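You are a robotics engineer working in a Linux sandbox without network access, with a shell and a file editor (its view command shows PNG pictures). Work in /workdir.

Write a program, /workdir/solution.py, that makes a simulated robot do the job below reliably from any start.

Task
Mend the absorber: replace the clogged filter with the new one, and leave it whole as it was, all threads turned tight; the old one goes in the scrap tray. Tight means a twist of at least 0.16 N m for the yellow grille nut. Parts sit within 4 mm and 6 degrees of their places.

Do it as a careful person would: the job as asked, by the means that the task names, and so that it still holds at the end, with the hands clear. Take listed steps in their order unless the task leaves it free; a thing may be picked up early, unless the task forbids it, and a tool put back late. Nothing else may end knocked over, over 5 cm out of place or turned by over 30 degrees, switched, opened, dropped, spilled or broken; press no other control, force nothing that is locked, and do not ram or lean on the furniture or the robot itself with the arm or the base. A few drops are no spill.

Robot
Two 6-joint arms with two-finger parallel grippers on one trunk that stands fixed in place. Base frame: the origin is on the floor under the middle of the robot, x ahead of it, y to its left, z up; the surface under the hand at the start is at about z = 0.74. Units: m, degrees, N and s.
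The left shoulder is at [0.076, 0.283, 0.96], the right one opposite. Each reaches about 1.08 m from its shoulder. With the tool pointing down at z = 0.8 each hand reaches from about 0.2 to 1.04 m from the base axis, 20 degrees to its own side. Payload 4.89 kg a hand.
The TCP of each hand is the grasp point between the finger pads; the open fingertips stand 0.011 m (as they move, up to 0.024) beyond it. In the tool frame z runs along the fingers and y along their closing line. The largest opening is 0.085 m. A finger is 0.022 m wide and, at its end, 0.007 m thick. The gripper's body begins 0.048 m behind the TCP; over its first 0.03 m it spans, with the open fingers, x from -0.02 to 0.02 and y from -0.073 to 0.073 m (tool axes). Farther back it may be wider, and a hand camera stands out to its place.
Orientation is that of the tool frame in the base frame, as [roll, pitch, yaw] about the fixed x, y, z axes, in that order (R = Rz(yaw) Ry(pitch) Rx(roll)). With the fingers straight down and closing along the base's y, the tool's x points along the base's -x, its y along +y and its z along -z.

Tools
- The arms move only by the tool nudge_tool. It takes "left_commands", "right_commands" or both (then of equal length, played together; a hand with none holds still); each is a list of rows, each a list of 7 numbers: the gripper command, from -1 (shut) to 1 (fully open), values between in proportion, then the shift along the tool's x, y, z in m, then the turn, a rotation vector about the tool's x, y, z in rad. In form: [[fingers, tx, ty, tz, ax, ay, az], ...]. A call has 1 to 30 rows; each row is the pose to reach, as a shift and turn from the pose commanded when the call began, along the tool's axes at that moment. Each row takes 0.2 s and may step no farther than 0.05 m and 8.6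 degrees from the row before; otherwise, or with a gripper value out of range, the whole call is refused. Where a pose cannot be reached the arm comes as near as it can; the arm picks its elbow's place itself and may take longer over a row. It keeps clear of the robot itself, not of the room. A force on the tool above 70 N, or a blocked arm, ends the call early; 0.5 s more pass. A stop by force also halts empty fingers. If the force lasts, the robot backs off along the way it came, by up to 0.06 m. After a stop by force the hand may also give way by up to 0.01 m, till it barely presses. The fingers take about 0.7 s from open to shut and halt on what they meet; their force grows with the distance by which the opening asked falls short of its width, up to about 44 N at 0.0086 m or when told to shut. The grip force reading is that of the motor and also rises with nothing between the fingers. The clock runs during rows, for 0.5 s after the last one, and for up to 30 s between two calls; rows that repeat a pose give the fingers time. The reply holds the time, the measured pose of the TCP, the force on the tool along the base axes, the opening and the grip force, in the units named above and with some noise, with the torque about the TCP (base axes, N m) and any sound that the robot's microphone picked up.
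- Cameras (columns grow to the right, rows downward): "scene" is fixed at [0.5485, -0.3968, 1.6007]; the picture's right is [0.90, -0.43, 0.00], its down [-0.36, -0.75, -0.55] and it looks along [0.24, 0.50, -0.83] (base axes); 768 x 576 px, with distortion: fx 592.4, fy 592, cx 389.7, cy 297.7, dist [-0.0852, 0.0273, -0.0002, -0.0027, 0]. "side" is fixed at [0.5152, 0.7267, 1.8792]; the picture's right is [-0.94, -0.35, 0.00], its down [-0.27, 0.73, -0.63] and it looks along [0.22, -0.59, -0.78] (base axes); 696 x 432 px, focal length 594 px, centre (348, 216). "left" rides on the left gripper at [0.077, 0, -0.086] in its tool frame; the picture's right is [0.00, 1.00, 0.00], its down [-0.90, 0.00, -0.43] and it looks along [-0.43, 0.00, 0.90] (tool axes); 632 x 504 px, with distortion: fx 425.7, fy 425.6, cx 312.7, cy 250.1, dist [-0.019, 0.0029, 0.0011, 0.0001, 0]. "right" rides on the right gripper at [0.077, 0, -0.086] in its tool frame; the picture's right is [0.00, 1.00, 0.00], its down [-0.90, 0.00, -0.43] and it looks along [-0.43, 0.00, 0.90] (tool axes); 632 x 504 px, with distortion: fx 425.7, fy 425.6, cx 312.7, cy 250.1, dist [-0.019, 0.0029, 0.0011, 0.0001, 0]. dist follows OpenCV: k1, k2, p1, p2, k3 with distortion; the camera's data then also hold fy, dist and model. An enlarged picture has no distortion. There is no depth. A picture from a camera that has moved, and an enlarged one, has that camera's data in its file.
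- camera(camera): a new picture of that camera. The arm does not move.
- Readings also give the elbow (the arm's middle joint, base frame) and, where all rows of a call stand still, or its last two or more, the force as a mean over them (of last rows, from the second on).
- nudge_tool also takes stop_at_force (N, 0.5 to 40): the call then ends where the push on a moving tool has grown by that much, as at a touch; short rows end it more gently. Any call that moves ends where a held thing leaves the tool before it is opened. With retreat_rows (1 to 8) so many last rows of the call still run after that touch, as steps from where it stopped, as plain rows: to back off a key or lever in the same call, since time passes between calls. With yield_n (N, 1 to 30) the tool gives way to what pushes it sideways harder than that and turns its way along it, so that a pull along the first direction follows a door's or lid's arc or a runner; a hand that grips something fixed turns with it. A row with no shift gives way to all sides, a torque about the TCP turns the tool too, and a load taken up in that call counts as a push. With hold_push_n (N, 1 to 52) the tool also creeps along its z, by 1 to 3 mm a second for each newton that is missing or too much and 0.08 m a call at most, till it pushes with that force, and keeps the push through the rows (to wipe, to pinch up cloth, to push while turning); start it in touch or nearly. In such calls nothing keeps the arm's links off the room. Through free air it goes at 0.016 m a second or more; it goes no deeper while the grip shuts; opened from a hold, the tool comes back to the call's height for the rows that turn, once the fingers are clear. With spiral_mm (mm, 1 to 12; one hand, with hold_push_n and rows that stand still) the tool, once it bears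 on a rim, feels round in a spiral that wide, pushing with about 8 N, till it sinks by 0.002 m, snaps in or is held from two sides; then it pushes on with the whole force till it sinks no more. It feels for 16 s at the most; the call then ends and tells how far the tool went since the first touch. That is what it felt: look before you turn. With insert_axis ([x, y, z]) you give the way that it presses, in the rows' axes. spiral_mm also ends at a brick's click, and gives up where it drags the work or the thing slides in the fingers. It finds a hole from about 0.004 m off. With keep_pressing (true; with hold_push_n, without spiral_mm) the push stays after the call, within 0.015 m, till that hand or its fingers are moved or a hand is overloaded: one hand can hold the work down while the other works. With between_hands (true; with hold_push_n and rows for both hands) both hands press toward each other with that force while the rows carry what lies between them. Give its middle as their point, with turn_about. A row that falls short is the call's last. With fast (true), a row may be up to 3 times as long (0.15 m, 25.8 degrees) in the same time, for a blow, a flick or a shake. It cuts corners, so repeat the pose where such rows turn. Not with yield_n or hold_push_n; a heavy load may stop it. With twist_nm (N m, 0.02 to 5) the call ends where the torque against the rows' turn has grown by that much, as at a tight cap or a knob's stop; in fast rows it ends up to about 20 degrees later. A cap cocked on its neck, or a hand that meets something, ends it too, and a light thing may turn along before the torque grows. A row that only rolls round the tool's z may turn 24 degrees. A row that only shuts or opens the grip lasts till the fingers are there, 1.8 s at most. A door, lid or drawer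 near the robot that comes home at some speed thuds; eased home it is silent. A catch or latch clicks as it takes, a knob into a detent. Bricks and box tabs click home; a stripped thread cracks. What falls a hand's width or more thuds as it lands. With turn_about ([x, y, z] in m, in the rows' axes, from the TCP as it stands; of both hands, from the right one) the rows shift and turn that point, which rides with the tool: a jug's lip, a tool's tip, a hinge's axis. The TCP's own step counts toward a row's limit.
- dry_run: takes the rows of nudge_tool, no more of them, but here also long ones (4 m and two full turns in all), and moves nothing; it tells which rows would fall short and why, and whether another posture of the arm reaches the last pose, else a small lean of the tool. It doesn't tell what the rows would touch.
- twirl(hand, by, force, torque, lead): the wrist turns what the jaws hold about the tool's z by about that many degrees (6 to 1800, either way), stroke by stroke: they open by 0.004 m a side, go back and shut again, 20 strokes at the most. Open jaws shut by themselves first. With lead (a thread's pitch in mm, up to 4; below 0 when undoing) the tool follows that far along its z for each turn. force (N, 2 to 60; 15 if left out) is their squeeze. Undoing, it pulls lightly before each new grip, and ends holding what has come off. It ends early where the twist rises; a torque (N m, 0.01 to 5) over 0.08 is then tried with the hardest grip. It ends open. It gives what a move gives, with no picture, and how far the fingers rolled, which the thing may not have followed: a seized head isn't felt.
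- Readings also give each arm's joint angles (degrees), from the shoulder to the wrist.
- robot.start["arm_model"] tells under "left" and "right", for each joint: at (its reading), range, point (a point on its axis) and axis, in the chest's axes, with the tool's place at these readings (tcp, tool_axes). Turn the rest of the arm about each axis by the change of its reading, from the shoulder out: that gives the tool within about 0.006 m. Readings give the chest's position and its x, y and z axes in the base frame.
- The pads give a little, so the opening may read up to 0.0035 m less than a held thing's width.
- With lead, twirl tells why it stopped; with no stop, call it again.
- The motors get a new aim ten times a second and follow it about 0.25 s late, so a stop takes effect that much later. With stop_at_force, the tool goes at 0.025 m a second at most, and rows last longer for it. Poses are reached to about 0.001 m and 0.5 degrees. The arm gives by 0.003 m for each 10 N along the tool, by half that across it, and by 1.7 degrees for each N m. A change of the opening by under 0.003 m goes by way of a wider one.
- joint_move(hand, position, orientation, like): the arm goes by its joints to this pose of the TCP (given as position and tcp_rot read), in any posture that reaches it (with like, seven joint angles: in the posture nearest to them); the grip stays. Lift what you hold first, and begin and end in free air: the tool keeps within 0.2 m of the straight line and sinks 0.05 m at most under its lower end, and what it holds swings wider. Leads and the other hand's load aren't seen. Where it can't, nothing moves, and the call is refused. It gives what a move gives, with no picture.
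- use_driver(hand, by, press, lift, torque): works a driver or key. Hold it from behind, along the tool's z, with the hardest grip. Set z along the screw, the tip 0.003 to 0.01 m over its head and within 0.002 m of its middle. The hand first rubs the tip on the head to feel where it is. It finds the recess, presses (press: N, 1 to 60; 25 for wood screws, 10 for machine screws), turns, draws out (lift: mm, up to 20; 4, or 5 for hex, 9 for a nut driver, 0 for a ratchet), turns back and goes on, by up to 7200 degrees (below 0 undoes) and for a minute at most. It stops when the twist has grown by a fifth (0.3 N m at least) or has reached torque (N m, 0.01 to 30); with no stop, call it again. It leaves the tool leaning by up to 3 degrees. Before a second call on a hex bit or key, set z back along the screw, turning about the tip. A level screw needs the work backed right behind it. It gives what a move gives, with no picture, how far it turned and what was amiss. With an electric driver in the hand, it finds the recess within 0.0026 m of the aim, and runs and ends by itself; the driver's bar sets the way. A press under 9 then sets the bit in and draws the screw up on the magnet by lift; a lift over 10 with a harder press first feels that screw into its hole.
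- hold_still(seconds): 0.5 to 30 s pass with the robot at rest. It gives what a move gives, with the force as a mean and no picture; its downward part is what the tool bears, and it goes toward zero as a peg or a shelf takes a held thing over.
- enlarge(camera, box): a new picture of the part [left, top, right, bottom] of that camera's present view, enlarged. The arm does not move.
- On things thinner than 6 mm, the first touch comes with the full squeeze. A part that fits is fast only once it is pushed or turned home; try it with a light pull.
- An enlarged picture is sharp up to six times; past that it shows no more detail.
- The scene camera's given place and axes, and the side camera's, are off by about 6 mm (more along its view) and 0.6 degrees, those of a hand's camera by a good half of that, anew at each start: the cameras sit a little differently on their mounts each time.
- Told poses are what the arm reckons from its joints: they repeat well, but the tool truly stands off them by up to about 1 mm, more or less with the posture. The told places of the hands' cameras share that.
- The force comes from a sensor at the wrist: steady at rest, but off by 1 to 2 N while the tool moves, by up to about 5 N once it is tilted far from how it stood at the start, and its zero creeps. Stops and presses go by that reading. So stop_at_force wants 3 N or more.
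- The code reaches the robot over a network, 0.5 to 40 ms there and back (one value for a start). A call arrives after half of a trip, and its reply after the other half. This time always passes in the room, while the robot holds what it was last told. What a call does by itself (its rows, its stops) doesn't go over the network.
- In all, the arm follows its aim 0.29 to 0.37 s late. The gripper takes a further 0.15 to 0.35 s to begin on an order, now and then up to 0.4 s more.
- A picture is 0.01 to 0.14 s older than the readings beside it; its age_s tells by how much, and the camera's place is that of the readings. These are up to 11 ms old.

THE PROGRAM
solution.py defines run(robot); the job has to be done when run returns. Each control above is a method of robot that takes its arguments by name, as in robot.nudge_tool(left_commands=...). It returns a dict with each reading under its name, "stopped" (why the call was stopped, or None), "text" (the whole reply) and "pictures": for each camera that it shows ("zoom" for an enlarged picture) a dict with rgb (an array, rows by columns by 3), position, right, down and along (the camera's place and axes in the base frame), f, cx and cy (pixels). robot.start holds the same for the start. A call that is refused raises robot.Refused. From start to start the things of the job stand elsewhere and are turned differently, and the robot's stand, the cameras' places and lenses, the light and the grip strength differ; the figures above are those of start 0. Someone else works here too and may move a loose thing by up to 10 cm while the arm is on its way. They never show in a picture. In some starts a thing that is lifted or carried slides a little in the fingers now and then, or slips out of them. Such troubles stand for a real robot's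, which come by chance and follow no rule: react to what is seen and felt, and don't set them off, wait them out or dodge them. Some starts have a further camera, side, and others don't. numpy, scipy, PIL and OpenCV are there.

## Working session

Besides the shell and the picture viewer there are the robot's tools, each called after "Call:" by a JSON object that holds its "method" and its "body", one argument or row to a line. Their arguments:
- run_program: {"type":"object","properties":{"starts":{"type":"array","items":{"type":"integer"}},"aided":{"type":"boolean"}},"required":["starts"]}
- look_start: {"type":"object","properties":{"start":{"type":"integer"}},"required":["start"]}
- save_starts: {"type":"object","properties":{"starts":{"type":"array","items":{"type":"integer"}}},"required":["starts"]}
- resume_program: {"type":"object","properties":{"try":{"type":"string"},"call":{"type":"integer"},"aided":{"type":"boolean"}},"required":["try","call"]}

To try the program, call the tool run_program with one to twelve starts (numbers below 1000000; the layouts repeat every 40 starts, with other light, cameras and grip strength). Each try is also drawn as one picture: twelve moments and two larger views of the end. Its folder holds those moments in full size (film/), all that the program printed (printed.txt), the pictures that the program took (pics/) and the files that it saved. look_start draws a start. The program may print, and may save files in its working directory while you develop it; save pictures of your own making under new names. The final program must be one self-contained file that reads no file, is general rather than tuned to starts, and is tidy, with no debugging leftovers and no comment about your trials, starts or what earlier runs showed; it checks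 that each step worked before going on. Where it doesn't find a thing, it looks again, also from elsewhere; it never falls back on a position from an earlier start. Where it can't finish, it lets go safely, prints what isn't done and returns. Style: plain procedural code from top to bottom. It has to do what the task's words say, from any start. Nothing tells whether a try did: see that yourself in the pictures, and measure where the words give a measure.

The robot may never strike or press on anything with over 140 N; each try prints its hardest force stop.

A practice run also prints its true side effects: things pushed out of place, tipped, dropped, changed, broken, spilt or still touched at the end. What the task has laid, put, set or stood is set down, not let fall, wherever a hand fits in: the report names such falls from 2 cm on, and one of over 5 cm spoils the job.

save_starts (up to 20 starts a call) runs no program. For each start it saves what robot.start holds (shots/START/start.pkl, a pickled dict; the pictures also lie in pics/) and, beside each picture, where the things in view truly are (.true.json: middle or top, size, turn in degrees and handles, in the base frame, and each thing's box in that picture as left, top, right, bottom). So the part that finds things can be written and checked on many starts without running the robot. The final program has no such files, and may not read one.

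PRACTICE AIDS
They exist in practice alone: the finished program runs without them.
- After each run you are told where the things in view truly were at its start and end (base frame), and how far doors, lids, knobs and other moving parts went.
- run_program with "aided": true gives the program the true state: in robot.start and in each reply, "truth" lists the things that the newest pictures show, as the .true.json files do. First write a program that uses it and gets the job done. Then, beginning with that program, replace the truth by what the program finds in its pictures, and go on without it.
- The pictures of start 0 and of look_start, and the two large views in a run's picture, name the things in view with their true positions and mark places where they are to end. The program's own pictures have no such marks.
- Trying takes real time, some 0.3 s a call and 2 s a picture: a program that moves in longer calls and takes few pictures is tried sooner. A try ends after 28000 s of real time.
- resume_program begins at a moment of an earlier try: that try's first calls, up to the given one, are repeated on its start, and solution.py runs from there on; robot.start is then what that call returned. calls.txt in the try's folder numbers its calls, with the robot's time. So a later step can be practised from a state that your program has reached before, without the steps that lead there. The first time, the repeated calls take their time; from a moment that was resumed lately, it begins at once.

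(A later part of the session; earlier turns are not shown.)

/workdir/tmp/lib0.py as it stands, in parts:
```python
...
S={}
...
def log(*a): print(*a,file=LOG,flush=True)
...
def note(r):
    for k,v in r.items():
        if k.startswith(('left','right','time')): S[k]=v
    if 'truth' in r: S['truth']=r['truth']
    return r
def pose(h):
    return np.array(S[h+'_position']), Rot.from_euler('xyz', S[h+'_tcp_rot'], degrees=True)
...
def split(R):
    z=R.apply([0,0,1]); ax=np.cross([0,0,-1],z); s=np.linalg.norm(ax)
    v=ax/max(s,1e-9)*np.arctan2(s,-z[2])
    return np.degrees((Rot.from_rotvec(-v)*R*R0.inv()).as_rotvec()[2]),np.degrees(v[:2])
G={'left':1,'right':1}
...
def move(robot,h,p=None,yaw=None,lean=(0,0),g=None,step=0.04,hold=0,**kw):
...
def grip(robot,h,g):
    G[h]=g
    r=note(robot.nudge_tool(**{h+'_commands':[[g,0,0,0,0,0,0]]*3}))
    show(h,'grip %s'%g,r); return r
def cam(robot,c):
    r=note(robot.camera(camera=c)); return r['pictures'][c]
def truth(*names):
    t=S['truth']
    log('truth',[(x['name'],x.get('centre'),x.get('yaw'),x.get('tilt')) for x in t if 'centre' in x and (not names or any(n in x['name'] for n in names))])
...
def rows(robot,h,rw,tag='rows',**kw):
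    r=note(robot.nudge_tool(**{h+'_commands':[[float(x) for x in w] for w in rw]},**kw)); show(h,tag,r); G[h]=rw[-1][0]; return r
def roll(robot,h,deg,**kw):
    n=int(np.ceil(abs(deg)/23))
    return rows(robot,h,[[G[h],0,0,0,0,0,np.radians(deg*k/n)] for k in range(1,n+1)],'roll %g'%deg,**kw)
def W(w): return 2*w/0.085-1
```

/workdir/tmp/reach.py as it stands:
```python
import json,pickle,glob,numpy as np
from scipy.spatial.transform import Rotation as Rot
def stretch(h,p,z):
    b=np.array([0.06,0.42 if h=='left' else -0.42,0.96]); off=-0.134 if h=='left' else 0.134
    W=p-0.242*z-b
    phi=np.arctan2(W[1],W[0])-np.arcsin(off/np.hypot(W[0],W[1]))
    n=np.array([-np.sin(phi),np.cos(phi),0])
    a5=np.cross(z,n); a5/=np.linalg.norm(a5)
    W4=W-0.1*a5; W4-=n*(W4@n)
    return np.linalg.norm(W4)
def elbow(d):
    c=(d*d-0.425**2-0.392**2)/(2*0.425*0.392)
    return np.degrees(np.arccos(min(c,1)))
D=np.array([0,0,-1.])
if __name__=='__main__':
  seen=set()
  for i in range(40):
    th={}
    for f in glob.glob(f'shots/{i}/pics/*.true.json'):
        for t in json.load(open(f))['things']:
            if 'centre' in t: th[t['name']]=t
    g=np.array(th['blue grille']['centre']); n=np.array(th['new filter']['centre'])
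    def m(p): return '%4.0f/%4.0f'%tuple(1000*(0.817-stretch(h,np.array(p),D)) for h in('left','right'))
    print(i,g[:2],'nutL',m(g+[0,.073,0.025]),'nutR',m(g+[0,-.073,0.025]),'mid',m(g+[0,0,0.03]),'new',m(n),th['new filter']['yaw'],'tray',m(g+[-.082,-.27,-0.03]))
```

View /workdir/tmp/m.jpg

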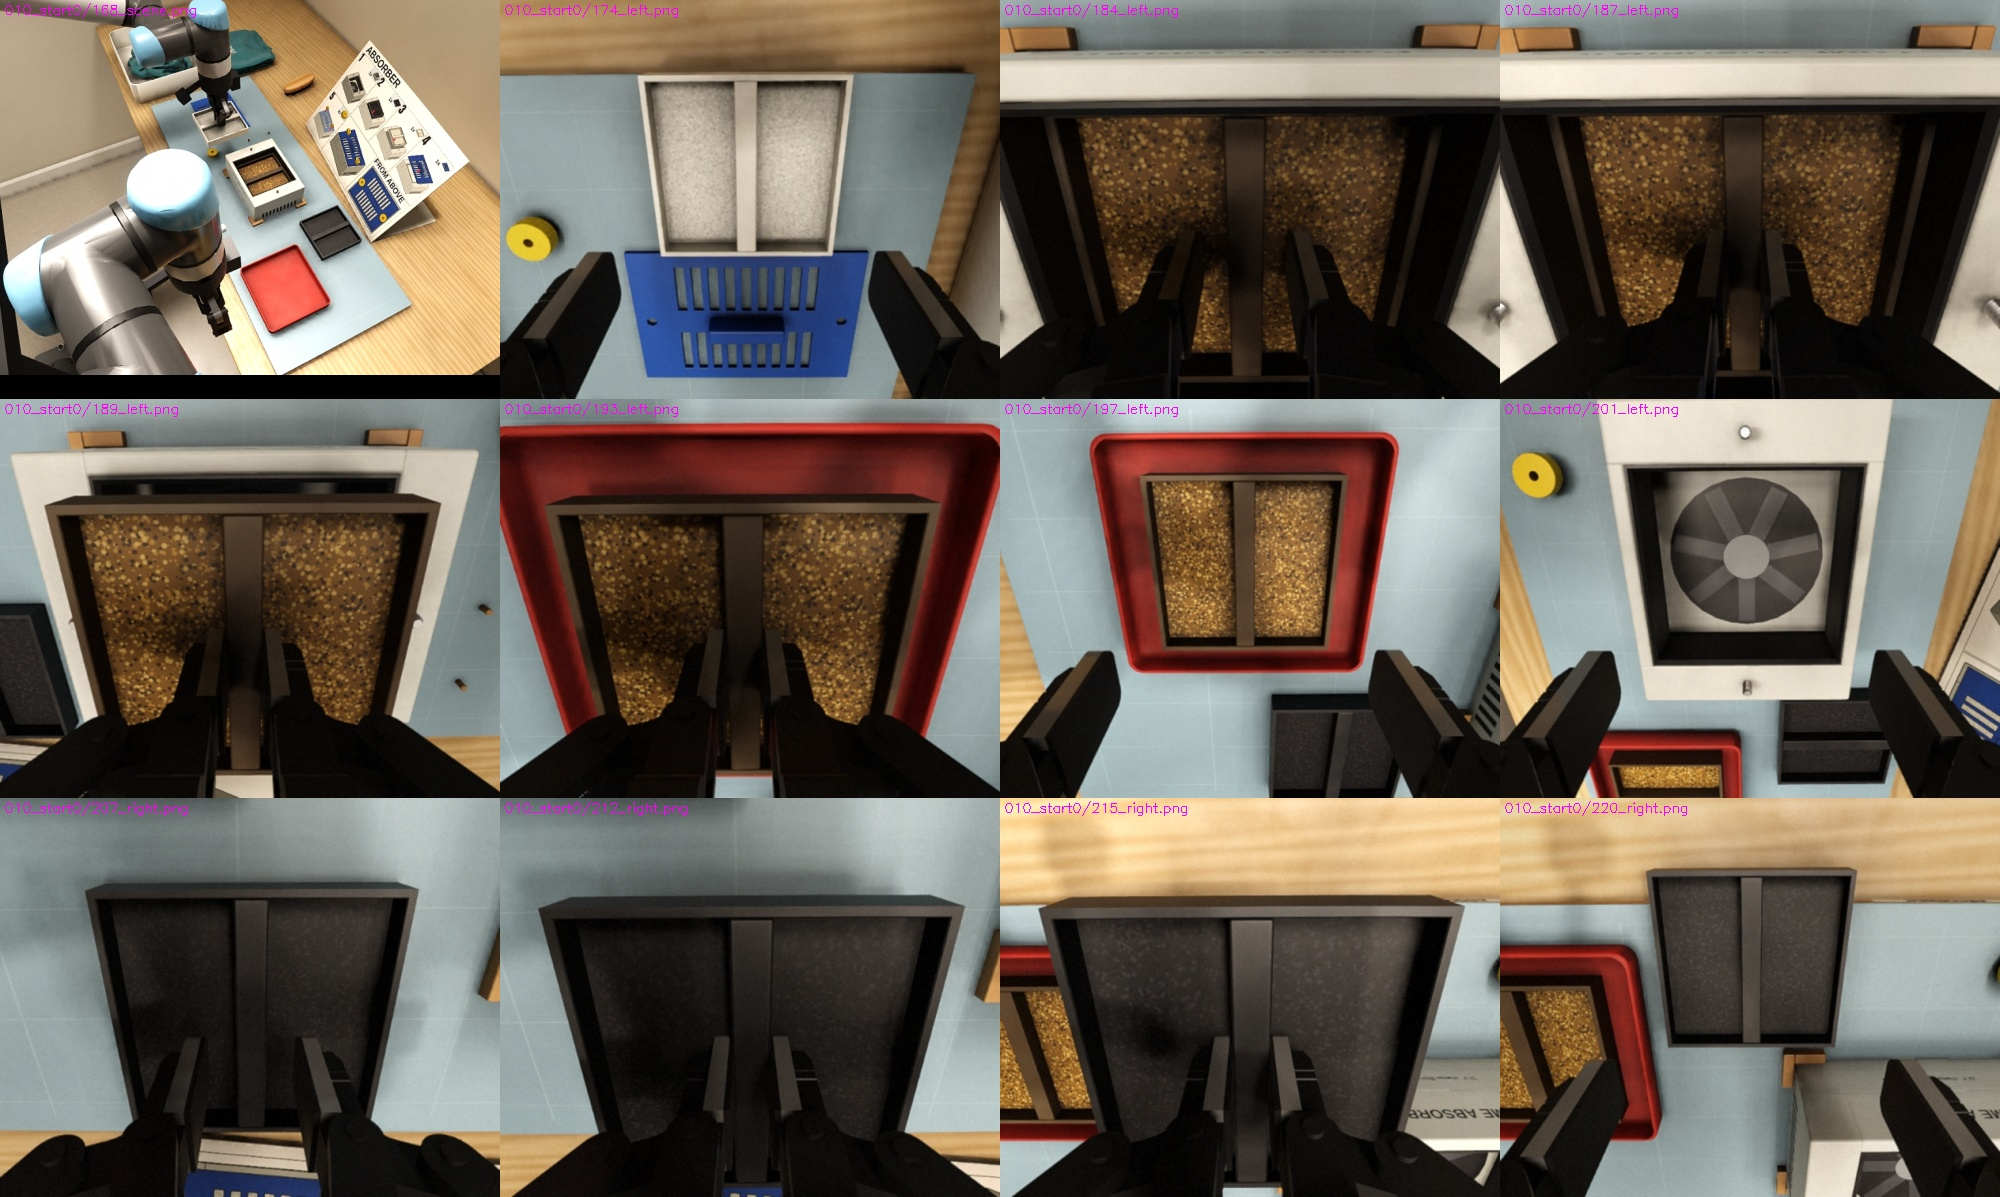

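```bash
cd /workdir; cat tmp/lib0.py - > solution.py <<'E'
def take(robot,h,P,yaw,z):
    move(robot,h,[P[0],P[1],0.89],yaw,g=W(0.045))
    move(robot,h,[P[0],P[1],z+0.01],yaw)
    move(robot,h,[P[0],P[1],z],yaw,hold=2)
    grip(robot,h,-1); cam(robot,h)
    move(robot,h,[P[0],P[1],0.89],yaw)
def probe(robot,h,name):
    p,R=pose(h); y=split(R)[0]
    for d in ([1,0,0],[-1,0,0],[0,1,0],[0,-1,0]):
        move(robot,h,p+0.005*np.array(d),y,step=0.0005,stop_at_force=3)
        move(robot,h,p,y,hold=1)
def run(robot):
    note(robot.start)
    A=np.array([0.82,0.12,0])
    h='left'; G[h]=1
    take(robot,h,[0.675,0],0,0.7835)
    move(robot,h,A+[0,0,0.87],0); move(robot,h,A+[0,0,0.862],0,hold=2); cam(robot,h); truth('filter')
    move(robot,h,A+[0,0,0.83],0,step=0.003,stop_at_force=4); cam(robot,h); truth('filter')
    probe(robot,h,'f')
    move(robot,h,A+[0,0,0.81],0,step=0.003,stop_at_force=4); cam(robot,h); truth('filter')
    grip(robot,h,W(0.03)); move(robot,h,A+[0,0,0.89],0,g=W(0.03)); cam(robot,h)
    take(robot,h,[0.695,0.42],0,0.7835)
    move(robot,h,A+[0,0,0.87],0); move(robot,h,A+[0,0,0.862],0,hold=2); cam(robot,h); truth('filter')
    move(robot,h,A+[0,0,0.83],0,step=0.003,stop_at_force=4); cam(robot,h); truth('filter')
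    grip(robot,h,W(0.03)); move(robot,h,A+[0,0,0.89],0,g=W(0.03)); cam(robot,h)
    take(robot,h,[0.82,0.419],-90,0.782)
    move(robot,h,A+[0,0,0.88],-90); move(robot,h,A+[0,0,0.872],-90,hold=2); cam(robot,h); truth('blue')
    move(robot,h,A+[0,0,0.86],-90,step=0.002,stop_at_force=4); cam(robot,h); truth('blue')
    probe(robot,h,'g')
    move(robot,h,A+[0,0,0.85],-90,step=0.002,stop_at_force=4); cam(robot,h); truth('blue')
    grip(robot,h,W(0.03)); move(robot,h,A+[0,0,0.89],-90,g=W(0.03)); cam(robot,h)
    take(robot,h,[0.741,0.279],0,0.7775)
    move(robot,h,A+[0,0.073,0.89],0); cam(robot,h)
    move(robot,h,A+[0,0.073,0.868],0,hold=2); cam(robot,h); truth('nut')
E
```

```text
(no output)
```

Call:
{"method": "resume_program", "body": {
  "try": "runs/010_start0",
  "call": 197,
  "aided": true
}}

```text
start 0: the program ran to its end; ended at 537 s after 72 calls; force stops 0; side effects: absorber nut0 is still touched; picture: runs/011_start0/film.png
truly, at the start (base frame, m): new filter middle [0.905, -0.075, 0.761], turned -90.0 degrees; white dust filter middle [0.82, 0.12, 0.817], turned -90.0 degrees; blue grille middle [0.82, 0.12, 0.837], turned -90.0 degrees; yellow grille nut middle [0.82, 0.193, 0.839], turned -90.0 degrees; yellow grille nut middle [0.82, 0.047, 0.839], turned -90.0 degrees; scrap tray top [0.738, -0.15, 0.756], turned -90.0 degrees; scrap tray middle [0.738, -0.15, 0.763], turned -90.0 degrees
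truly, at the end (base frame, m): new filter middle [0.821, 0.12, 0.799], turned -90.0 degrees; white dust filter middle [0.82, 0.119, 0.817], turned -90.0 degrees; blue grille middle [0.819, 0.12, 0.837], turned -90.0 degrees; yellow grille nut middle [0.82, 0.192, 0.85], turned 90.0 degrees; yellow grille nut middle [0.68, 0.17, 0.76], turned 42.0 degrees; clogged filter middle [0.738, -0.151, 0.765], turned -90.0 degrees; scrap tray top [0.738, -0.15, 0.756], turned -90.0 degrees; absorber housing middle [0.82, 0.12, 0.795], turned -90.0 degrees; absorber work board middle [0.81, 0.12, 0.75], turned -90.0 degrees; absorber leaflet middle [1.11, 0.058, 0.873], turned -97.0 degrees; scrap tray middle [0.738, -0.15, 0.763], turned -90.0 degrees; clothes brush middle [1.105, 0.43, 0.757], turned -170.0 degrees
```

```bash
cd /workdir; grep -v '^    | stopped' runs/011_start0/log.txt | cut -c1-170 | grep 'STOP\|truth\|reach'; tail -1 runs/011_start0/calls.txt
cat tmp/lib0.py - > solution.py <<'E'
def run(robot):
    note(robot.start)
    A=np.array([0.82,0.12,0])
    h='left'; G[h]=-1
    for dx,dy in [(0,0),(0.001,0),(0.002,0),(0.003,0),(-0.001,0),(-0.002,0),(0,0.001),(0,0.002),(0,-0.001),(0,0)]:
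        move(robot,h,A+[dx,0.073+dy,0.868],0,hold=1)
        move(robot,h,A+[dx,0.073+dy,0.855],0,step=0.001,stop_at_force=4)
        rows(robot,h,[[-1,0,0,0.0008,0,0,0]]*3,'press')
        move(robot,h,A+[dx,0.073+dy,0.868],0)
    move(robot,h,A+[0,0.073,0.868],140,hold=1); cam(robot,h); truth('nut')
    move(robot,h,A+[0,0.073,0.855],140,step=0.001,stop_at_force=4); cam(robot,h); truth('nut')
    rows(robot,h,[[-1,0,0,0.0015,0,0,0]]*3,'press')
    for i in range(9):
        for k in range(3):
            r=roll(robot,h,95,twist_nm=0.1); cam(robot,h); truth('nut')
            if r['stopped']: break
        if r['stopped']: break
        rows(robot,h,[[-1,0,0,-0.002,0,0,0]]*3,'pull')
        rows(robot,h,[[-1,0,0,0.002,0,0,0]]*3,'press')
        grip(robot,h,W(0.04)); cam(robot,h); truth('nut')
        roll(robot,h,-285)
        grip(robot,h,-1)
        rows(robot,h,[[-1,0,0,0.0007,0,0,0]]*3,'press')
    for i in range(4): rows(robot,h,[[-1,0,0,0,0,0,0]]*3,'rest')
E
```

```text
truth [('new filter', [0.819, 0.119, 0.84], -90.0, 0), ('white dust filter', [0.695, 0.42, 0.761], -90.0, 0), ('clogged filter', [0.738, -0.151, 0.765], -90.0, 0)]
truth [('new filter', [0.821, 0.119, 0.807], -90.0, 0), ('white dust filter', [0.695, 0.42, 0.761], -90.0, 0), ('clogged filter', [0.738, -0.151, 0.765], -90.0, 0)]
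move->[0.8252 0.1201 0.8293] t 464.6 p [0.8204, 0.1197, 0.8295] yaw 0.0 [-0. -0.] F [-0.9, 0.2, -1.3] T [-0.05, -0.07, -0.03] w 0.012 g 43.9 el 57.8 q6 12.1 STOP
move->[0.8152 0.1201 0.8293] t 467.6 p [0.8185, 0.1202, 0.8291] yaw -0.0 [ 0.  -0.2] F [0.2, 0.2, -1.0] T [-0.03, -0.06, 0.04] w 0.012 g 44.0 el 58.7 q6 12.1 STOP
move->[0.8202 0.1251 0.8293] t 470.6 p [0.8202, 0.1212, 0.8292] yaw -0.0 [-0.1 -0.2] F [-0.2, -0.7, -0.9] T [-0.02, 0.0, 0.01] w 0.012 g 43.3 el 58.3 q6 12.0 STOP
move->[0.8202 0.1151 0.8293] t 473.4 p [0.8203, 0.1194, 0.8289] yaw 0.2 [0.1 0.2] F [-0.6, 0.8, -1.1] T [-0.07, -0.08, -0.01] w 0.012 g 44.2 el 57.6 q6 12.4 STOP
move->[0.82 0.12 0.81] t 476.0 p [0.8203, 0.1205, 0.8213] yaw 0.2 [-0.1 -0.3] F [-0.3, -0.1, -0.4] T [0.02, -0.07, 0.01] w 0.012 g 43.3 el 58.8 q6 12.2 STOP
truth [('new filter', [0.821, 0.12, 0.799], -90.0, 0), ('white dust filter', [0.695, 0.42, 0.761], -90.0, 0), ('clogged filter', [0.738, -0.151, 0.765], -90.0, 0)]
truth [('new filter', [0.821, 0.12, 0.799], -90.0, 0), ('white dust filter', [0.82, 0.12, 0.84], -90.0, 0), ('clogged filter', [0.738, -0.151, 0.765], -90.0, 0)]
move->[0.82 0.12 0.83] t 492.9 p [0.8207, 0.1203, 0.8395] yaw 0.1 [-0.1 -0.3] F [-0.9, -0.1, -0.2] T [-0.01, -0.13, 0.0] w 0.012 g 43.8 el 57.8 q6 12.2 STOP
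truth [('new filter', [0.821, 0.12, 0.799], -90.0, 0), ('white dust filter', [0.82, 0.119, 0.817], -90.0, 0), ('clogged filter', [0.738, -0.151, 0.765], -90.0, 0)]
truth [('blue grille', [0.82, 0.121, 0.853], -90.0, 0)]
truth [('blue grille', [0.819, 0.119, 0.841], -90.0, 0)]
move->[0.8247 0.1194 0.8601] t 511.8 p [0.8208, 0.1195, 0.8598] yaw -89.9 [-0.2  0.1] F [-1.0, 0.2, -1.3] T [-0.03, 0.02, 0.08] w 0.0128 g 44.4 el 56.1 q6 -77.9 STOP
move->[0.8147 0.1194 0.8601] t 514.5 p [0.8191, 0.1194, 0.8606] yaw -89.9 [ 0.2 -0.1] F [0.4, 0.3, -0.7] T [-0.03, -0.05, -0.04] w 0.0128 g 44.1 el 56.6 q6 -77.6 STOP
move->[0.8197 0.1244 0.8601] t 517.4 p [0.8199, 0.1208, 0.8596] yaw -90.4 [-0.2  0.1] F [-0.4, -0.6, -0.8] T [0.0, -0.06, 0.02] w 0.0128 g 43.6 el 56.5 q6 -78.4 STOP
move->[0.8197 0.1144 0.8601] t 520.1 p [0.8196, 0.1185, 0.8605] yaw -89.9 [ 0.3 -0.1] F [-0.5, 1.4, -1.4] T [-0.07, -0.12, -0.02] w 0.0128 g 43.4 el 56.3 q6 -77.6 STOP
move->[0.82 0.12 0.85] t 522.8 p [0.8196, 0.1197, 0.8565] yaw -90.4 [-0.2  0.1] F [-1.0, 0.1, 2.4] T [0.18, 0.14, 0.05] w 0.0128 g 44.1 el 56.7 q6 -78.3 STOP
truth [('blue grille', [0.819, 0.12, 0.837], -90.0, 0)]
truth [('yellow grille nut', [0.82, 0.192, 0.85], 90.0, 0), ('yellow grille nut', [0.68, 0.17, 0.76], 42.0, 0)]
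269 536.6 s camera
```

Call:
{"method": "resume_program", "body": {
  "try": "runs/011_start0",
  "call": 269,
  "aided": true
}}

```text
start 0: the program ran to its end; ended at 716 s after 144 calls; force stops 0; side effects: absorber nut0 is still touched; picture: runs/012_start0/film.png
truly, at the start (base frame, m): new filter middle [0.905, -0.075, 0.761], turned -90.0 degrees; white dust filter middle [0.82, 0.12, 0.817], turned -90.0 degrees; blue grille middle [0.82, 0.12, 0.837], turned -90.0 degrees; yellow grille nut middle [0.82, 0.193, 0.839], turned -90.0 degrees; yellow grille nut middle [0.82, 0.047, 0.839], turned -90.0 degrees; scrap tray top [0.738, -0.15, 0.756], turned -90.0 degrees; scrap tray middle [0.738, -0.15, 0.763], turned -90.0 degrees
truly, at the end (base frame, m): new filter middle [0.819, 0.121, 0.799], turned -90.0 degrees; white dust filter middle [0.819, 0.12, 0.817], turned -90.0 degrees; blue grille middle [0.819, 0.12, 0.837], turned -90.0 degrees; yellow grille nut middle [0.819, 0.193, 0.839], turned -77.0 degrees; yellow grille nut middle [0.68, 0.17, 0.76], turned 42.0 degrees; clogged filter middle [0.739, -0.151, 0.765], turned -90.0 degrees; scrap tray top [0.738, -0.15, 0.756], turned -90.0 degrees; absorber housing middle [0.819, 0.12, 0.795], turned -90.0 degrees; absorber work board middle [0.81, 0.12, 0.75], turned -90.0 degrees; absorber leaflet middle [1.11, 0.058, 0.873], turned -97.0 degrees; scrap tray middle [0.738, -0.15, 0.763], turned -90.0 degrees; clothes brush middle [1.105, 0.43, 0.757], turned -170.0 degrees
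```

```bash
cd /workdir; cat > tmp/short.py <<'E'
import sys,re
out=[]
for l in open(sys.argv[1]):
    l=l.rstrip()
    if l.startswith('    | stopped in'): continue
    l=re.sub(r' w [\d.]+ g [\d.]+ el [\d.]+','',l)
    l=l.replace("('yellow grille nut', ","(").replace(", ([0.68, 0.17, 0.76], 42.0, 0)","").replace('left_mean force:','mF')
    if l.startswith(('    |','truth')): out[-1]+=' '+l.strip()
    else: out.append(l)
print('\n'.join(out))
E
python3 tmp/short.py runs/012_start0/log.txt | head -40 | grep '^press' | cut -c1-170; python3 tmp/short.py runs/012_start0/log.txt | tail -n +41 | grep -v '^roll -285\|^grip -1' | sed 's/ t [0-9.]* / /; s/yaw [^]]*\]//' | cut -c1-190
```

```text
press t 540.8 p [0.8204, 0.1937, 0.8622] yaw -0.0 [0.  0.3] F [-0.3, -0.2, 0.1] T [0.03, -0.04, 0.02] q6 6.8 | mF [-0.24, -0.01, 0.12]
press t 546.0 p [0.8205, 0.1936, 0.8631] yaw -0.0 [0.2 0.2] F [-0.6, 0.2, -0.2] T [0.04, -0.08, 0.01] q6 6.9 | mF [-0.46, 0.66, -0.33]
press t 551.1 p [0.8218, 0.1935, 0.8621] yaw 0.1 [0.2 0.3] F [-3.7, 1.5, 0.8] T [0.02, -0.04, 0.04] q6 7.0 | mF [-3.59, 1.46, 0.74]
press t 556.6 p [0.822, 0.1932, 0.862] yaw -0.0 [0.2 0.1] F [-4.4, 1.7, 2.6] T [0.01, 0.01, -0.02] q6 7.0 | mF [-4.35, 1.35, 2.47]
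press t 562.3 p [0.8185, 0.1927, 0.8624] yaw 0.0 [ 0.3 -0.2] F [-0.4, 0.2, 2.4] T [-0.02, -0.08, 0.01] q6 7.1 | mF [-0.47, 0.02, 2.07]
press t 567.9 p [0.8185, 0.1919, 0.8626] yaw -0.0 [-0.1 -0.1] F [0.5, 0.8, 2.4] T [0.0, -0.02, 0.0] q6 7.0 | mF [0.37, 0.8, 2.09]
press t 573.7 p [0.8201, 0.194, 0.8618] yaw 0.0 [ 0.2 -0.1] F [-0.5, 0.0, 2.8] T [0.0, -0.05, 0.02] q6 6.9 | mF [-0.83, 0.02, 2.39]
press t 578.9 p [0.8202, 0.1945, 0.8631] yaw -0.1 [-0.3 -0.1] F [-1.0, -2.7, 0.0] T [-0.03, -0.02, 0.01] q6 6.6 | mF [-0.96, -2.38, -0.08]
press t 584.3 p [0.8203, 0.193, 0.8621] yaw -0.0 [-0.2 -0.1] F [1.1, 2.3, 0.1] T [0.08, -0.04, 0.04] q6 6.9 | mF [1.01, 2.39, 0.05]
press t 590.2 p [0.8198, 0.1934, 0.8618] yaw 0.1 [-0.1  0.1] F [-0.8, 0.3, 3.1] T [-0.08, 0.01, 0.04] q6 6.9 | mF [-0.3, 0.18, 2.16]
move->[0.82  0.193 0.868] p [0.8202, 0.193, 0.8678]  F [-0.4, -0.1, -0.6] T [0.0, -0.06, 0.01] q6 146.8 truth [([0.82, 0.192, 0.85], -136.0, 0)]
move->[0.82  0.193 0.855] p [0.82, 0.1932, 0.8638]  F [-0.2, 0.2, -0.2] T [-0.04, -0.03, 0.01] q6 146.8 STOP truth [([0.82, 0.193, 0.847], -137.0, 0)]
press p [0.8199, 0.1934, 0.862]  F [-0.2, 0.3, 0.0] T [-0.02, -0.04, 0.01] q6 146.8 | mF [-0.55, 0.18, -0.18]
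roll 95 p [0.8196, 0.1934, 0.8618]  F [0.5, -0.5, -0.6] T [0.16, 0.19, 0.03] q6 52.2 truth [([0.819, 0.193, 0.844], 129.0, 0)]
roll 95 p [0.8196, 0.1937, 0.8615]  F [-2.7, 0.9, -2.3] T [0.15, 0.06, 0.04] q6 -43.0 truth [([0.82, 0.193, 0.844], 33.0, 0)]
roll 95 p [0.8201, 0.1935, 0.8612]  F [0.3, -0.5, -2.8] T [0.13, 0.12, 0.04] q6 -138.0 truth [([0.82, 0.193, 0.844], -61.0, 0)]
pull p [0.8198, 0.1936, 0.8613]  F [-1.3, -0.6, -8.3] T [0.1, 0.0, -0.01] q6 -137.9 | mF [-0.07, -0.25, -7.65]
press p [0.8202, 0.1936, 0.8613]  F [-3.1, 0.8, -4.7] T [0.12, 0.1, -0.02] q6 -137.9 | mF [-3.34, 1.03, -4.7]
grip -0.05882352941176472 p [0.8202, 0.1936, 0.8613]  F [-0.1, 0.4, -0.5] T [-0.05, -0.02, 0.01] q6 -138.0 | mF [-0.47, 0.07, -0.58] truth [([0.82, 0.193, 0.844], -61.0, 0)]
press p [0.82, 0.1935, 0.8626]  F [-0.4, 0.4, 2.0] T [-0.04, -0.05, -0.01] q6 146.9 | mF [-0.7, 0.22, 2.15]
roll 95 p [0.82, 0.1935, 0.8623]  F [0.6, -0.4, 2.4] T [0.06, 0.1, 0.0] q6 51.6 truth [([0.82, 0.193, 0.844], -156.0, 0)]
roll 95 p [0.8199, 0.1937, 0.862]  F [-0.6, 0.3, 2.5] T [-0.01, -0.12, 0.03] q6 -43.0 truth [([0.82, 0.193, 0.843], 109.0, 0)]
roll 95 p [0.82, 0.1935, 0.8619]  F [1.5, -0.2, -0.1] T [0.13, 0.11, 0.01] q6 -138.0 truth [([0.82, 0.193, 0.843], 14.0, 0)]
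pull p [0.82, 0.1936, 0.8619]  F [1.0, -0.8, -5.8] T [0.16, 0.06, -0.01] q6 -138.0 | mF [0.97, -0.45, -3.94]
press p [0.8199, 0.1936, 0.8619]  F [0.3, -0.2, -0.2] T [0.09, 0.06, 0.01] q6 -138.0 | mF [-0.26, -0.28, -0.15]
grip -0.05882352941176472 p [0.82, 0.1936, 0.8619]  F [-0.7, 0.4, -0.3] T [-0.04, -0.11, 0.0] q6 -138.0 | mF [-0.35, 0.11, -0.49] truth [([0.82, 0.193, 0.843], 15.0, 0)]
press p [0.8199, 0.1934, 0.8618]  F [-0.6, 0.3, 2.1] T [-0.02, -0.08, 0.04] q6 147.1 | mF [-0.75, 0.14, 1.93]
roll 95 p [0.8197, 0.1934, 0.8616]  F [-0.5, 0.2, 2.8] T [-0.01, -0.07, 0.04] q6 52.0 truth [([0.82, 0.193, 0.843], -80.0, 0)]
roll 95 p [0.8197, 0.1938, 0.8613]  F [-0.2, 0.2, -0.1] T [-0.01, -0.11, 0.03] q6 -43.1 truth [([0.82, 0.193, 0.843], -175.0, 0)]
roll 95 p [0.8199, 0.1937, 0.861]  F [-0.5, -0.3, -0.1] T [0.01, -0.12, 0.04] q6 -138.1 truth [([0.82, 0.193, 0.842], 90.0, 0)]
pull p [0.82, 0.1937, 0.8611]  F [-0.5, -0.3, -5.0] T [0.01, -0.09, 0.02] q6 -138.0 | mF [-0.16, -0.31, -4.21]
press p [0.82, 0.1937, 0.861]  F [-1.0, -0.4, 0.2] T [0.05, -0.08, 0.02] q6 -138.0 | mF [-1.36, -0.07, 0.02]
grip -0.05882352941176472 p [0.82, 0.1937, 0.861]  F [-0.4, 0.2, -0.5] T [-0.03, -0.05, 0.01] q6 -138.0 | mF [-0.57, 0.01, -0.39] truth [([0.82, 0.193, 0.842], 90.0, 0)]
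press p [0.82, 0.1936, 0.8609]  F [-0.6, 0.4, 2.1] T [-0.05, -0.11, 0.02] q6 146.9 | mF [-0.8, -0.02, 1.8]
roll 95 p [0.8197, 0.1933, 0.8608]  F [-0.1, -0.2, 0.4] T [0.05, -0.07, 0.03] q6 51.9 truth [([0.82, 0.193, 0.842], -5.0, 0)]
roll 95 p [0.8198, 0.1935, 0.8605]  F [-3.3, 1.6, 0.3] T [0.05, -0.04, 0.04] q6 -43.1 truth [([0.82, 0.193, 0.842], -100.0, 0)]
roll 95 p [0.8201, 0.1937, 0.8599]  F [-0.1, -0.3, 0.5] T [0.13, 0.11, 0.04] q6 -138.1 truth [([0.82, 0.193, 0.842], 165.0, 0)]
pull p [0.8199, 0.1938, 0.8599]  F [0.1, -0.8, -5.5] T [0.16, 0.02, 0.0] q6 -138.1 | mF [0.1, -0.51, -3.68]
press p [0.8199, 0.1938, 0.8599]  F [-4.3, 0.9, 0.0] T [0.22, 0.08, -0.02] q6 -138.1 | mF [-4.47, 1.14, 0.05]
grip -0.05882352941176472 p [0.8199, 0.1938, 0.8599]  F [-0.3, -0.3, -0.1] T [0.05, -0.07, 0.0] q6 -138.1 | mF [-0.59, -0.02, -0.6] truth [([0.819, 0.193, 0.842], 165.0, 0)]
press p [0.8201, 0.1933, 0.8605]  F [-0.4, 0.5, 2.2] T [-0.02, -0.08, 0.03] q6 147.1 | mF [-0.82, 0.54, 2.03]
roll 95 p [0.8192, 0.1931, 0.8602]  F [-4.3, 1.9, 2.8] T [0.01, -0.06, 0.03] q6 52.2 truth [([0.819, 0.193, 0.841], 71.0, 0)]
roll 95 p [0.8193, 0.194, 0.8599]  F [-2.6, 2.2, 0.1] T [-0.04, -0.03, 0.03] q6 -42.9 truth [([0.819, 0.193, 0.841], -24.0, 0)]
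roll 95 p [0.82, 0.1938, 0.8595]  F [0.4, 2.4, -0.1] T [0.25, -0.21, 0.05] q6 -138.0 truth [([0.819, 0.193, 0.841], -120.0, 0)]
pull p [0.8199, 0.1938, 0.8595]  F [2.2, 3.0, -3.5] T [0.06, 0.02, 0.04] q6 -138.1 | mF [1.43, 2.52, -3.38]
press p [0.8199, 0.1938, 0.8595]  F [1.5, 2.2, -0.1] T [0.18, 0.03, 0.03] q6 -138.1 | mF [1.44, 2.6, -0.09]
grip -0.05882352941176472 p [0.8199, 0.1934, 0.8594]  F [-0.7, -0.3, -0.2] T [0.04, -0.12, 0.01] q6 -138.2 | mF [-0.22, 0.7, -0.36] truth [([0.819, 0.193, 0.841], -120.0, 0)]
press p [0.8197, 0.1933, 0.8598]  F [-2.2, -1.5, 3.4] T [-0.04, -0.11, -0.01] q6 146.7 | mF [-1.14, -0.6, 1.85]
roll 95 p [0.8192, 0.1932, 0.8597]  F [-5.0, 2.1, 3.2] T [-0.1, -0.17, 0.04] q6 51.7 truth [([0.819, 0.193, 0.841], 146.0, 0)]
roll 95 p [0.8195, 0.1939, 0.8595]  F [-2.7, 2.1, 2.1] T [0.07, -0.11, 0.04] q6 -43.4 truth [([0.819, 0.193, 0.84], 51.0, 0)]
roll 95 p [0.82, 0.1936, 0.859]  F [1.4, 1.8, 0.9] T [0.16, 0.04, 0.04] q6 -138.1 truth [([0.819, 0.193, 0.84], -43.0, 0)]
pull p [0.8199, 0.1936, 0.859]  F [2.4, 1.6, -2.6] T [0.25, 0.07, -0.01] q6 -138.2 | mF [2.42, 1.41, -2.61]
press p [0.8198, 0.1935, 0.859]  F [1.6, 1.8, 0.2] T [0.14, 0.08, 0.03] q6 -138.1 | mF [1.23, 0.96, 0.18]
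grip -0.05882352941176472 p [0.8197, 0.1936, 0.8591]  F [-0.8, 0.1, -0.5] T [-0.01, -0.14, 0.01] q6 -138.1 | mF [-0.13, 0.33, -0.26] truth [([0.819, 0.193, 0.84], -43.0, 0)]
press p [0.8202, 0.1932, 0.8586]  F [-0.5, -0.1, 0.1] T [-0.01, -0.07, -0.01] q6 146.9 | mF [-0.74, -0.18, -0.05]
roll 95 p [0.819, 0.1931, 0.8584]  F [-5.7, -0.4, 0.5] T [-0.01, -0.1, 0.04] q6 51.9 truth [([0.819, 0.193, 0.84], -138.0, 0)]
roll 95 p [0.8193, 0.1937, 0.858]  F [-4.3, 1.2, 0.2] T [0.03, -0.13, 0.04] q6 -43.3 truth [([0.819, 0.193, 0.839], 127.0, 0)]
roll 95 p [0.8204, 0.1938, 0.8576]  F [0.3, 2.0, -0.3] T [0.29, -0.21, 0.03] q6 -138.2 truth [([0.819, 0.193, 0.839], 32.0, 0)]
pull p [0.8204, 0.1938, 0.8576]  F [1.1, 2.1, -3.9] T [0.19, -0.18, 0.01] q6 -138.4 | mF [1.2, 2.28, -4.1]
press p [0.8204, 0.1938, 0.8576]  F [0.5, 1.9, -0.2] T [0.23, -0.11, 0.03] q6 -138.4 | mF [0.68, 2.55, -0.17]
grip -0.05882352941176472 p [0.8201, 0.1934, 0.8578]  F [-0.9, 0.2, -0.1] T [-0.02, -0.14, 0.01] q6 -137.9 | mF [-0.21, 0.53, -0.21] truth [([0.819, 0.193, 0.839], 32.0, 0)]
press p [0.8201, 0.1932, 0.8582]  F [-1.3, -0.9, 2.4] T [0.0, -0.16, 0.01] q6 147.1 | mF [-1.03, -0.49, 1.91]
roll 95 p [0.8193, 0.1932, 0.8579]  F [-4.4, 1.8, 2.7] T [-0.04, -0.14, 0.11] q6 52.1 truth [([0.819, 0.193, 0.839], -63.0, 0)]
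roll 95 p [0.8194, 0.1934, 0.8578]  F [-1.2, 1.4, 1.5] T [-0.19, -0.11, -0.14] q6 35.2 STOP truth [([0.819, 0.193, 0.839], -78.0, 0)]
rest p [0.8194, 0.1934, 0.8578]  F [0.3, 1.2, 0.3] T [-0.14, 0.04, -0.01] q6 36.2 | mF [0.19, -0.03, 0.15]
rest p [0.8194, 0.1935, 0.8578]  F [-0.7, -1.0, -0.5] T [-0.01, -0.2, -0.02] q6 36.2 | mF [0.19, -0.01, 0.07]
rest p [0.8194, 0.1935, 0.8578]  F [-0.1, -0.4, -0.4] T [0.22, -0.05, -0.04] q6 36.2 | mF [-0.01, 0.17, 0.02]
rest p [0.8194, 0.1935, 0.8578]  F [0.2, -0.6, -0.3] T [0.3, -0.01, -0.06] q6 36.2 | mF [-0.05, 0.22, 0.05]
```

```bash
cd /workdir; tail -10 runs/012_start0/calls.txt; cat tmp/lib0.py - > solution.py <<'E'
def run(robot):
    note(robot.start)
    h='left'; G[h]=-1
    roll(robot,h,60)
    def st(d):
        r=note(robot.nudge_tool(left_commands=[[-1,0,0,0,0,0,float(np.radians(d))]]*2))
        log(d,'q6',S[h+'_joint angles'][6],'Tz',S[h+'_torque'][2],'F',S[h+'_ft_force'],[l for l in r['text'].split('\n') if not l.startswith(('left','right','chest','time'))])
        return S[h+'_torque'][2]
    for i in range(40):
        if st(3)>0.25: break
    for i in range(3): st(0)
    cam(robot,h); truth('nut')
    grip(robot,h,W(0.04)); cam(robot,h); truth('nut'); grip(robot,h,-1)
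    for i in range(6): st(1)
    for i in range(14): st(-2)
    cam(robot,h); truth('nut')
    for i in range(40):
        if st(4)>1.0: break
    cam(robot,h); truth('nut')
E
```

```text
404 706.9 s nudge_tool
405 708.1 s nudge_tool
406 709.8 s nudge_tool
407 709.8 s camera
408 710.8 s nudge_tool
409 710.9 s camera
410 712.1 s nudge_tool
411 713.3 s nudge_tool
412 714.6 s nudge_tool
413 715.8 s nudge_tool
```

Call:
{"method": "resume_program", "body": {
  "try": "runs/012_start0",
  "call": 405,
  "aided": true
}}

```text
start 0: the program ran to its end; ended at 802 s after 91 calls; force stops 0; side effects: absorber nut0 is still touched; picture: runs/013_start0/film.png
truly, at the start (base frame, m): new filter middle [0.905, -0.075, 0.761], turned -90.0 degrees; white dust filter middle [0.82, 0.12, 0.817], turned -90.0 degrees; blue grille middle [0.82, 0.12, 0.837], turned -90.0 degrees; yellow grille nut middle [0.82, 0.193, 0.839], turned -90.0 degrees; yellow grille nut middle [0.82, 0.047, 0.839], turned -90.0 degrees; scrap tray top [0.738, -0.15, 0.756], turned -90.0 degrees; scrap tray middle [0.738, -0.15, 0.763], turned -90.0 degrees
truly, at the end (base frame, m): white dust filter middle [0.819, 0.12, 0.817], turned -90.0 degrees; blue grille middle [0.819, 0.12, 0.837], turned -90.0 degrees; yellow grille nut middle [0.82, 0.192, 0.839], turned -125.0 degrees; yellow grille nut middle [0.68, 0.17, 0.76], turned 42.0 degrees; clogged filter middle [0.738, -0.151, 0.765], turned -90.0 degrees; scrap tray top [0.738, -0.15, 0.756], turned -90.0 degrees; absorber housing middle [0.82, 0.12, 0.795], turned -90.0 degrees; absorber work board middle [0.81, 0.119, 0.75], turned -90.0 degrees; absorber leaflet middle [1.11, 0.058, 0.873], turned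 -97.0 degrees; scrap tray middle [0.738, -0.15, 0.763], turned -90.0 degrees; clothes brush middle [1.105, 0.43, 0.757], turned -170.0 degrees
```

```bash
cd /workdir; sed "s/ F \[[^]]*\]//; s/ \[\]//" runs/013_start0/log.txt | cut -c1-120 | paste -sd'|' | sed 's/ q6//g; s/ Tz//g' | fold -w 200
```

```text
roll 60 t 709.4 p [0.8196, 0.1931, 0.8579] yaw 80.1 [-0.2  0.1] T [0.06, -0.07, 0.04] w 0.0273 g 43.7 el 63.3 86.9 |3 84.1 0.01|3 80.9 0.0|3 78.2 0.03|3 74.9 0.02|3 71.8 0.04|3 69.0 0.03|3 65.8 0.03|3
 63.1 0.04|3 59.8 0.01|3 56.9 0.06|3 53.9 0.06|3 51.2 0.05|3 48.1 0.09|3 45.1 0.09|3 42.2 0.07|3 39.2 0.12|3 36.1 0.18|3 33.1 0.14|3 30.2 0.22|3 27.4 0.22|3 24.4 0.26|0 24.2 0.19|0 24.1 -0.06|0 24.0 -
0.04|truth [('yellow grille nut', [0.82, 0.193, 0.839], -89.0, 0), ('yellow grille nut', [0.68, 0.17, 0.76], 42.0, 0)]|grip -0.05882352941176472 t 736.1 p [0.8198, 0.193, 0.8571] yaw 17.2 [-0.3  0.2] 
T [0.05, -0.16, 0.03] w 0.0399 g 0.2 el|    | left_mean force: [-1.11, 0.14, -0.22]|truth [('yellow grille nut', [0.82, 0.193, 0.839], -89.0, 0), ('yellow grille nut', [0.68, 0.17, 0.76], 42.0, 0)]|gr
ip -1 t 737.9 p [0.8197, 0.1933, 0.8572] yaw 17.2 [-0.3  0.2] T [0.06, -0.12, 0.05] w 0.0273 g 44.3 el 63.2 24.0 |    | left_mean force: [-1.09, 0.92, 0.13]|1 23.4 0.21|1 22.3 0.21|1 21.6 0.28|1 20.4 
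0.27|1 19.2 0.27|1 18.5 0.24|-2 19.6 -0.2|-2 21.6 -0.21|-2 23.5 -0.12|-2 25.6 -0.12|-2 27.5 -0.19|-2 29.6 -0.11|-2 31.7 -0.02|-2 33.7 -0.12|-2 35.7 -0.04|-2 37.6 -0.08|-2 39.7 -0.09|-2 41.7 0.0|-2 43.
8 -0.05|-2 45.7 -0.03|truth [('yellow grille nut', [0.82, 0.193, 0.839], -67.0, 0), ('yellow grille nut', [0.68, 0.17, 0.76], 42.0, 0)]|4 42.2 0.12|4 38.3 0.12|4 34.2 0.16|4 30.3 0.22|4 26.5 0.19|4 22
.4 0.34|4 18.6 0.32|4 14.2 0.2|4 10.6 0.41|4 6.7 0.41|4 2.8 0.47|4 -1.1 0.47|4 -4.9 0.62|4 -9.0 0.68|4 -13.1 0.65|4 -17.0 0.47|4 -21.2 0.38|4 -25.6 0.41|4 -29.6 0.32|4 -33.3 0.21|4 -37.7 0.27|4 -41.1 
0.42|4 -44.7 0.63|4 -49.1 0.55|4 -53.2 0.42|4 -57.4 0.35|4 -61.7 0.27|4 -65.8 0.2|4 -69.5 0.2|4 -73.2 0.58|4 -76.8 0.59|4 -81.1 0.55|4 -85.5 0.44|4 -89.5 0.24|4 -93.8 0.18|4 -97.9 0.18|4 -101.6 0.34|4
 -105.1 0.59|4 -108.8 0.63|4 -113.0 0.39|truth [('yellow grille nut', [0.82, 0.192, 0.839], -125.0, 0), ('yellow grille nut', [0.68, 0.17, 0.76], 42.0, 0)]
```

```bash
cd /workdir
sed -n '5,12p' runs/011_start0/calls.txt; cat tmp/lib0.py - > solution.py <<'E'
def run(robot):
    note(robot.start)
    A=np.array([0.82,0.12,0])
    h='left'; G[h]=-1
    def settle(p,yaw):
        for i in range(4):
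            move(robot,h,p,yaw,hold=1)
    for dx,dy,dw in [(0,0,0),(0.002,0,0),(0.003,0,0),(0.004,0,0),(-0.001,0,0),(-0.002,0,0),(0,0.002,0),(0,0.003,0),(0,0,2),(0,0,3.5)]:
        log('---',dx,dy,dw)
        settle(A+[dx,dy,0.861],dw)
        move(robot,h,A+[dx,dy,0.845],dw,step=0.002,stop_at_force=4)
        rows(robot,h,[[-1,0,0,0.002,0,0,0]]*3,'press')
        move(robot,h,A+[dx,dy,0.861],dw)
    cam(robot,h); truth()
E
```

```text
5 6.6 s nudge_tool
6 7.5 s nudge_tool
7 9.4 s nudge_tool
8 11.4 s nudge_tool
9 11.4 s camera
10 13.3 s nudge_tool
11 13.3 s camera
12 14.5 s nudge_tool
```

Call:
{"method": "resume_program", "body": {
  "try": "runs/011_start0",
  "call": 205,
  "aided": true
}}

```text
start 0: the program ran to its end; ended at 540 s after 71 calls; force stops 0; side effects: absorber carbon is still touched; picture: runs/014_start0/film.png
truly, at the start (base frame, m): new filter middle [0.905, -0.075, 0.761], turned -90.0 degrees; white dust filter middle [0.82, 0.12, 0.817], turned -90.0 degrees; blue grille middle [0.82, 0.12, 0.837], turned -90.0 degrees; yellow grille nut middle [0.82, 0.193, 0.839], turned -90.0 degrees; yellow grille nut middle [0.82, 0.047, 0.839], turned -90.0 degrees; scrap tray top [0.738, -0.15, 0.756], turned -90.0 degrees; scrap tray middle [0.738, -0.15, 0.763], turned -90.0 degrees
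truly, at the end (base frame, m): new filter middle [0.82, 0.12, 0.837], turned -86.0 degrees; white dust filter middle [0.695, 0.42, 0.761], turned -90.0 degrees; blue grille middle [0.82, 0.419, 0.762], turned -90.0 degrees; yellow grille nut middle [0.741, 0.279, 0.76], turned 90.0 degrees; yellow grille nut middle [0.68, 0.17, 0.76], turned 42.0 degrees; clogged filter middle [0.738, -0.151, 0.765], turned -90.0 degrees; scrap tray top [0.738, -0.15, 0.756], turned -90.0 degrees; absorber housing middle [0.82, 0.12, 0.795], turned -90.0 degrees; absorber work board middle [0.81, 0.12, 0.75], turned -90.0 degrees; absorber leaflet middle [1.11, 0.058, 0.873], turned -97.0 degrees; scrap tray middle [0.738, -0.15, 0.763], turned -90.0 degrees; clothes brush middle [1.105, 0.43, 0.757], turned -170.0 degrees
```

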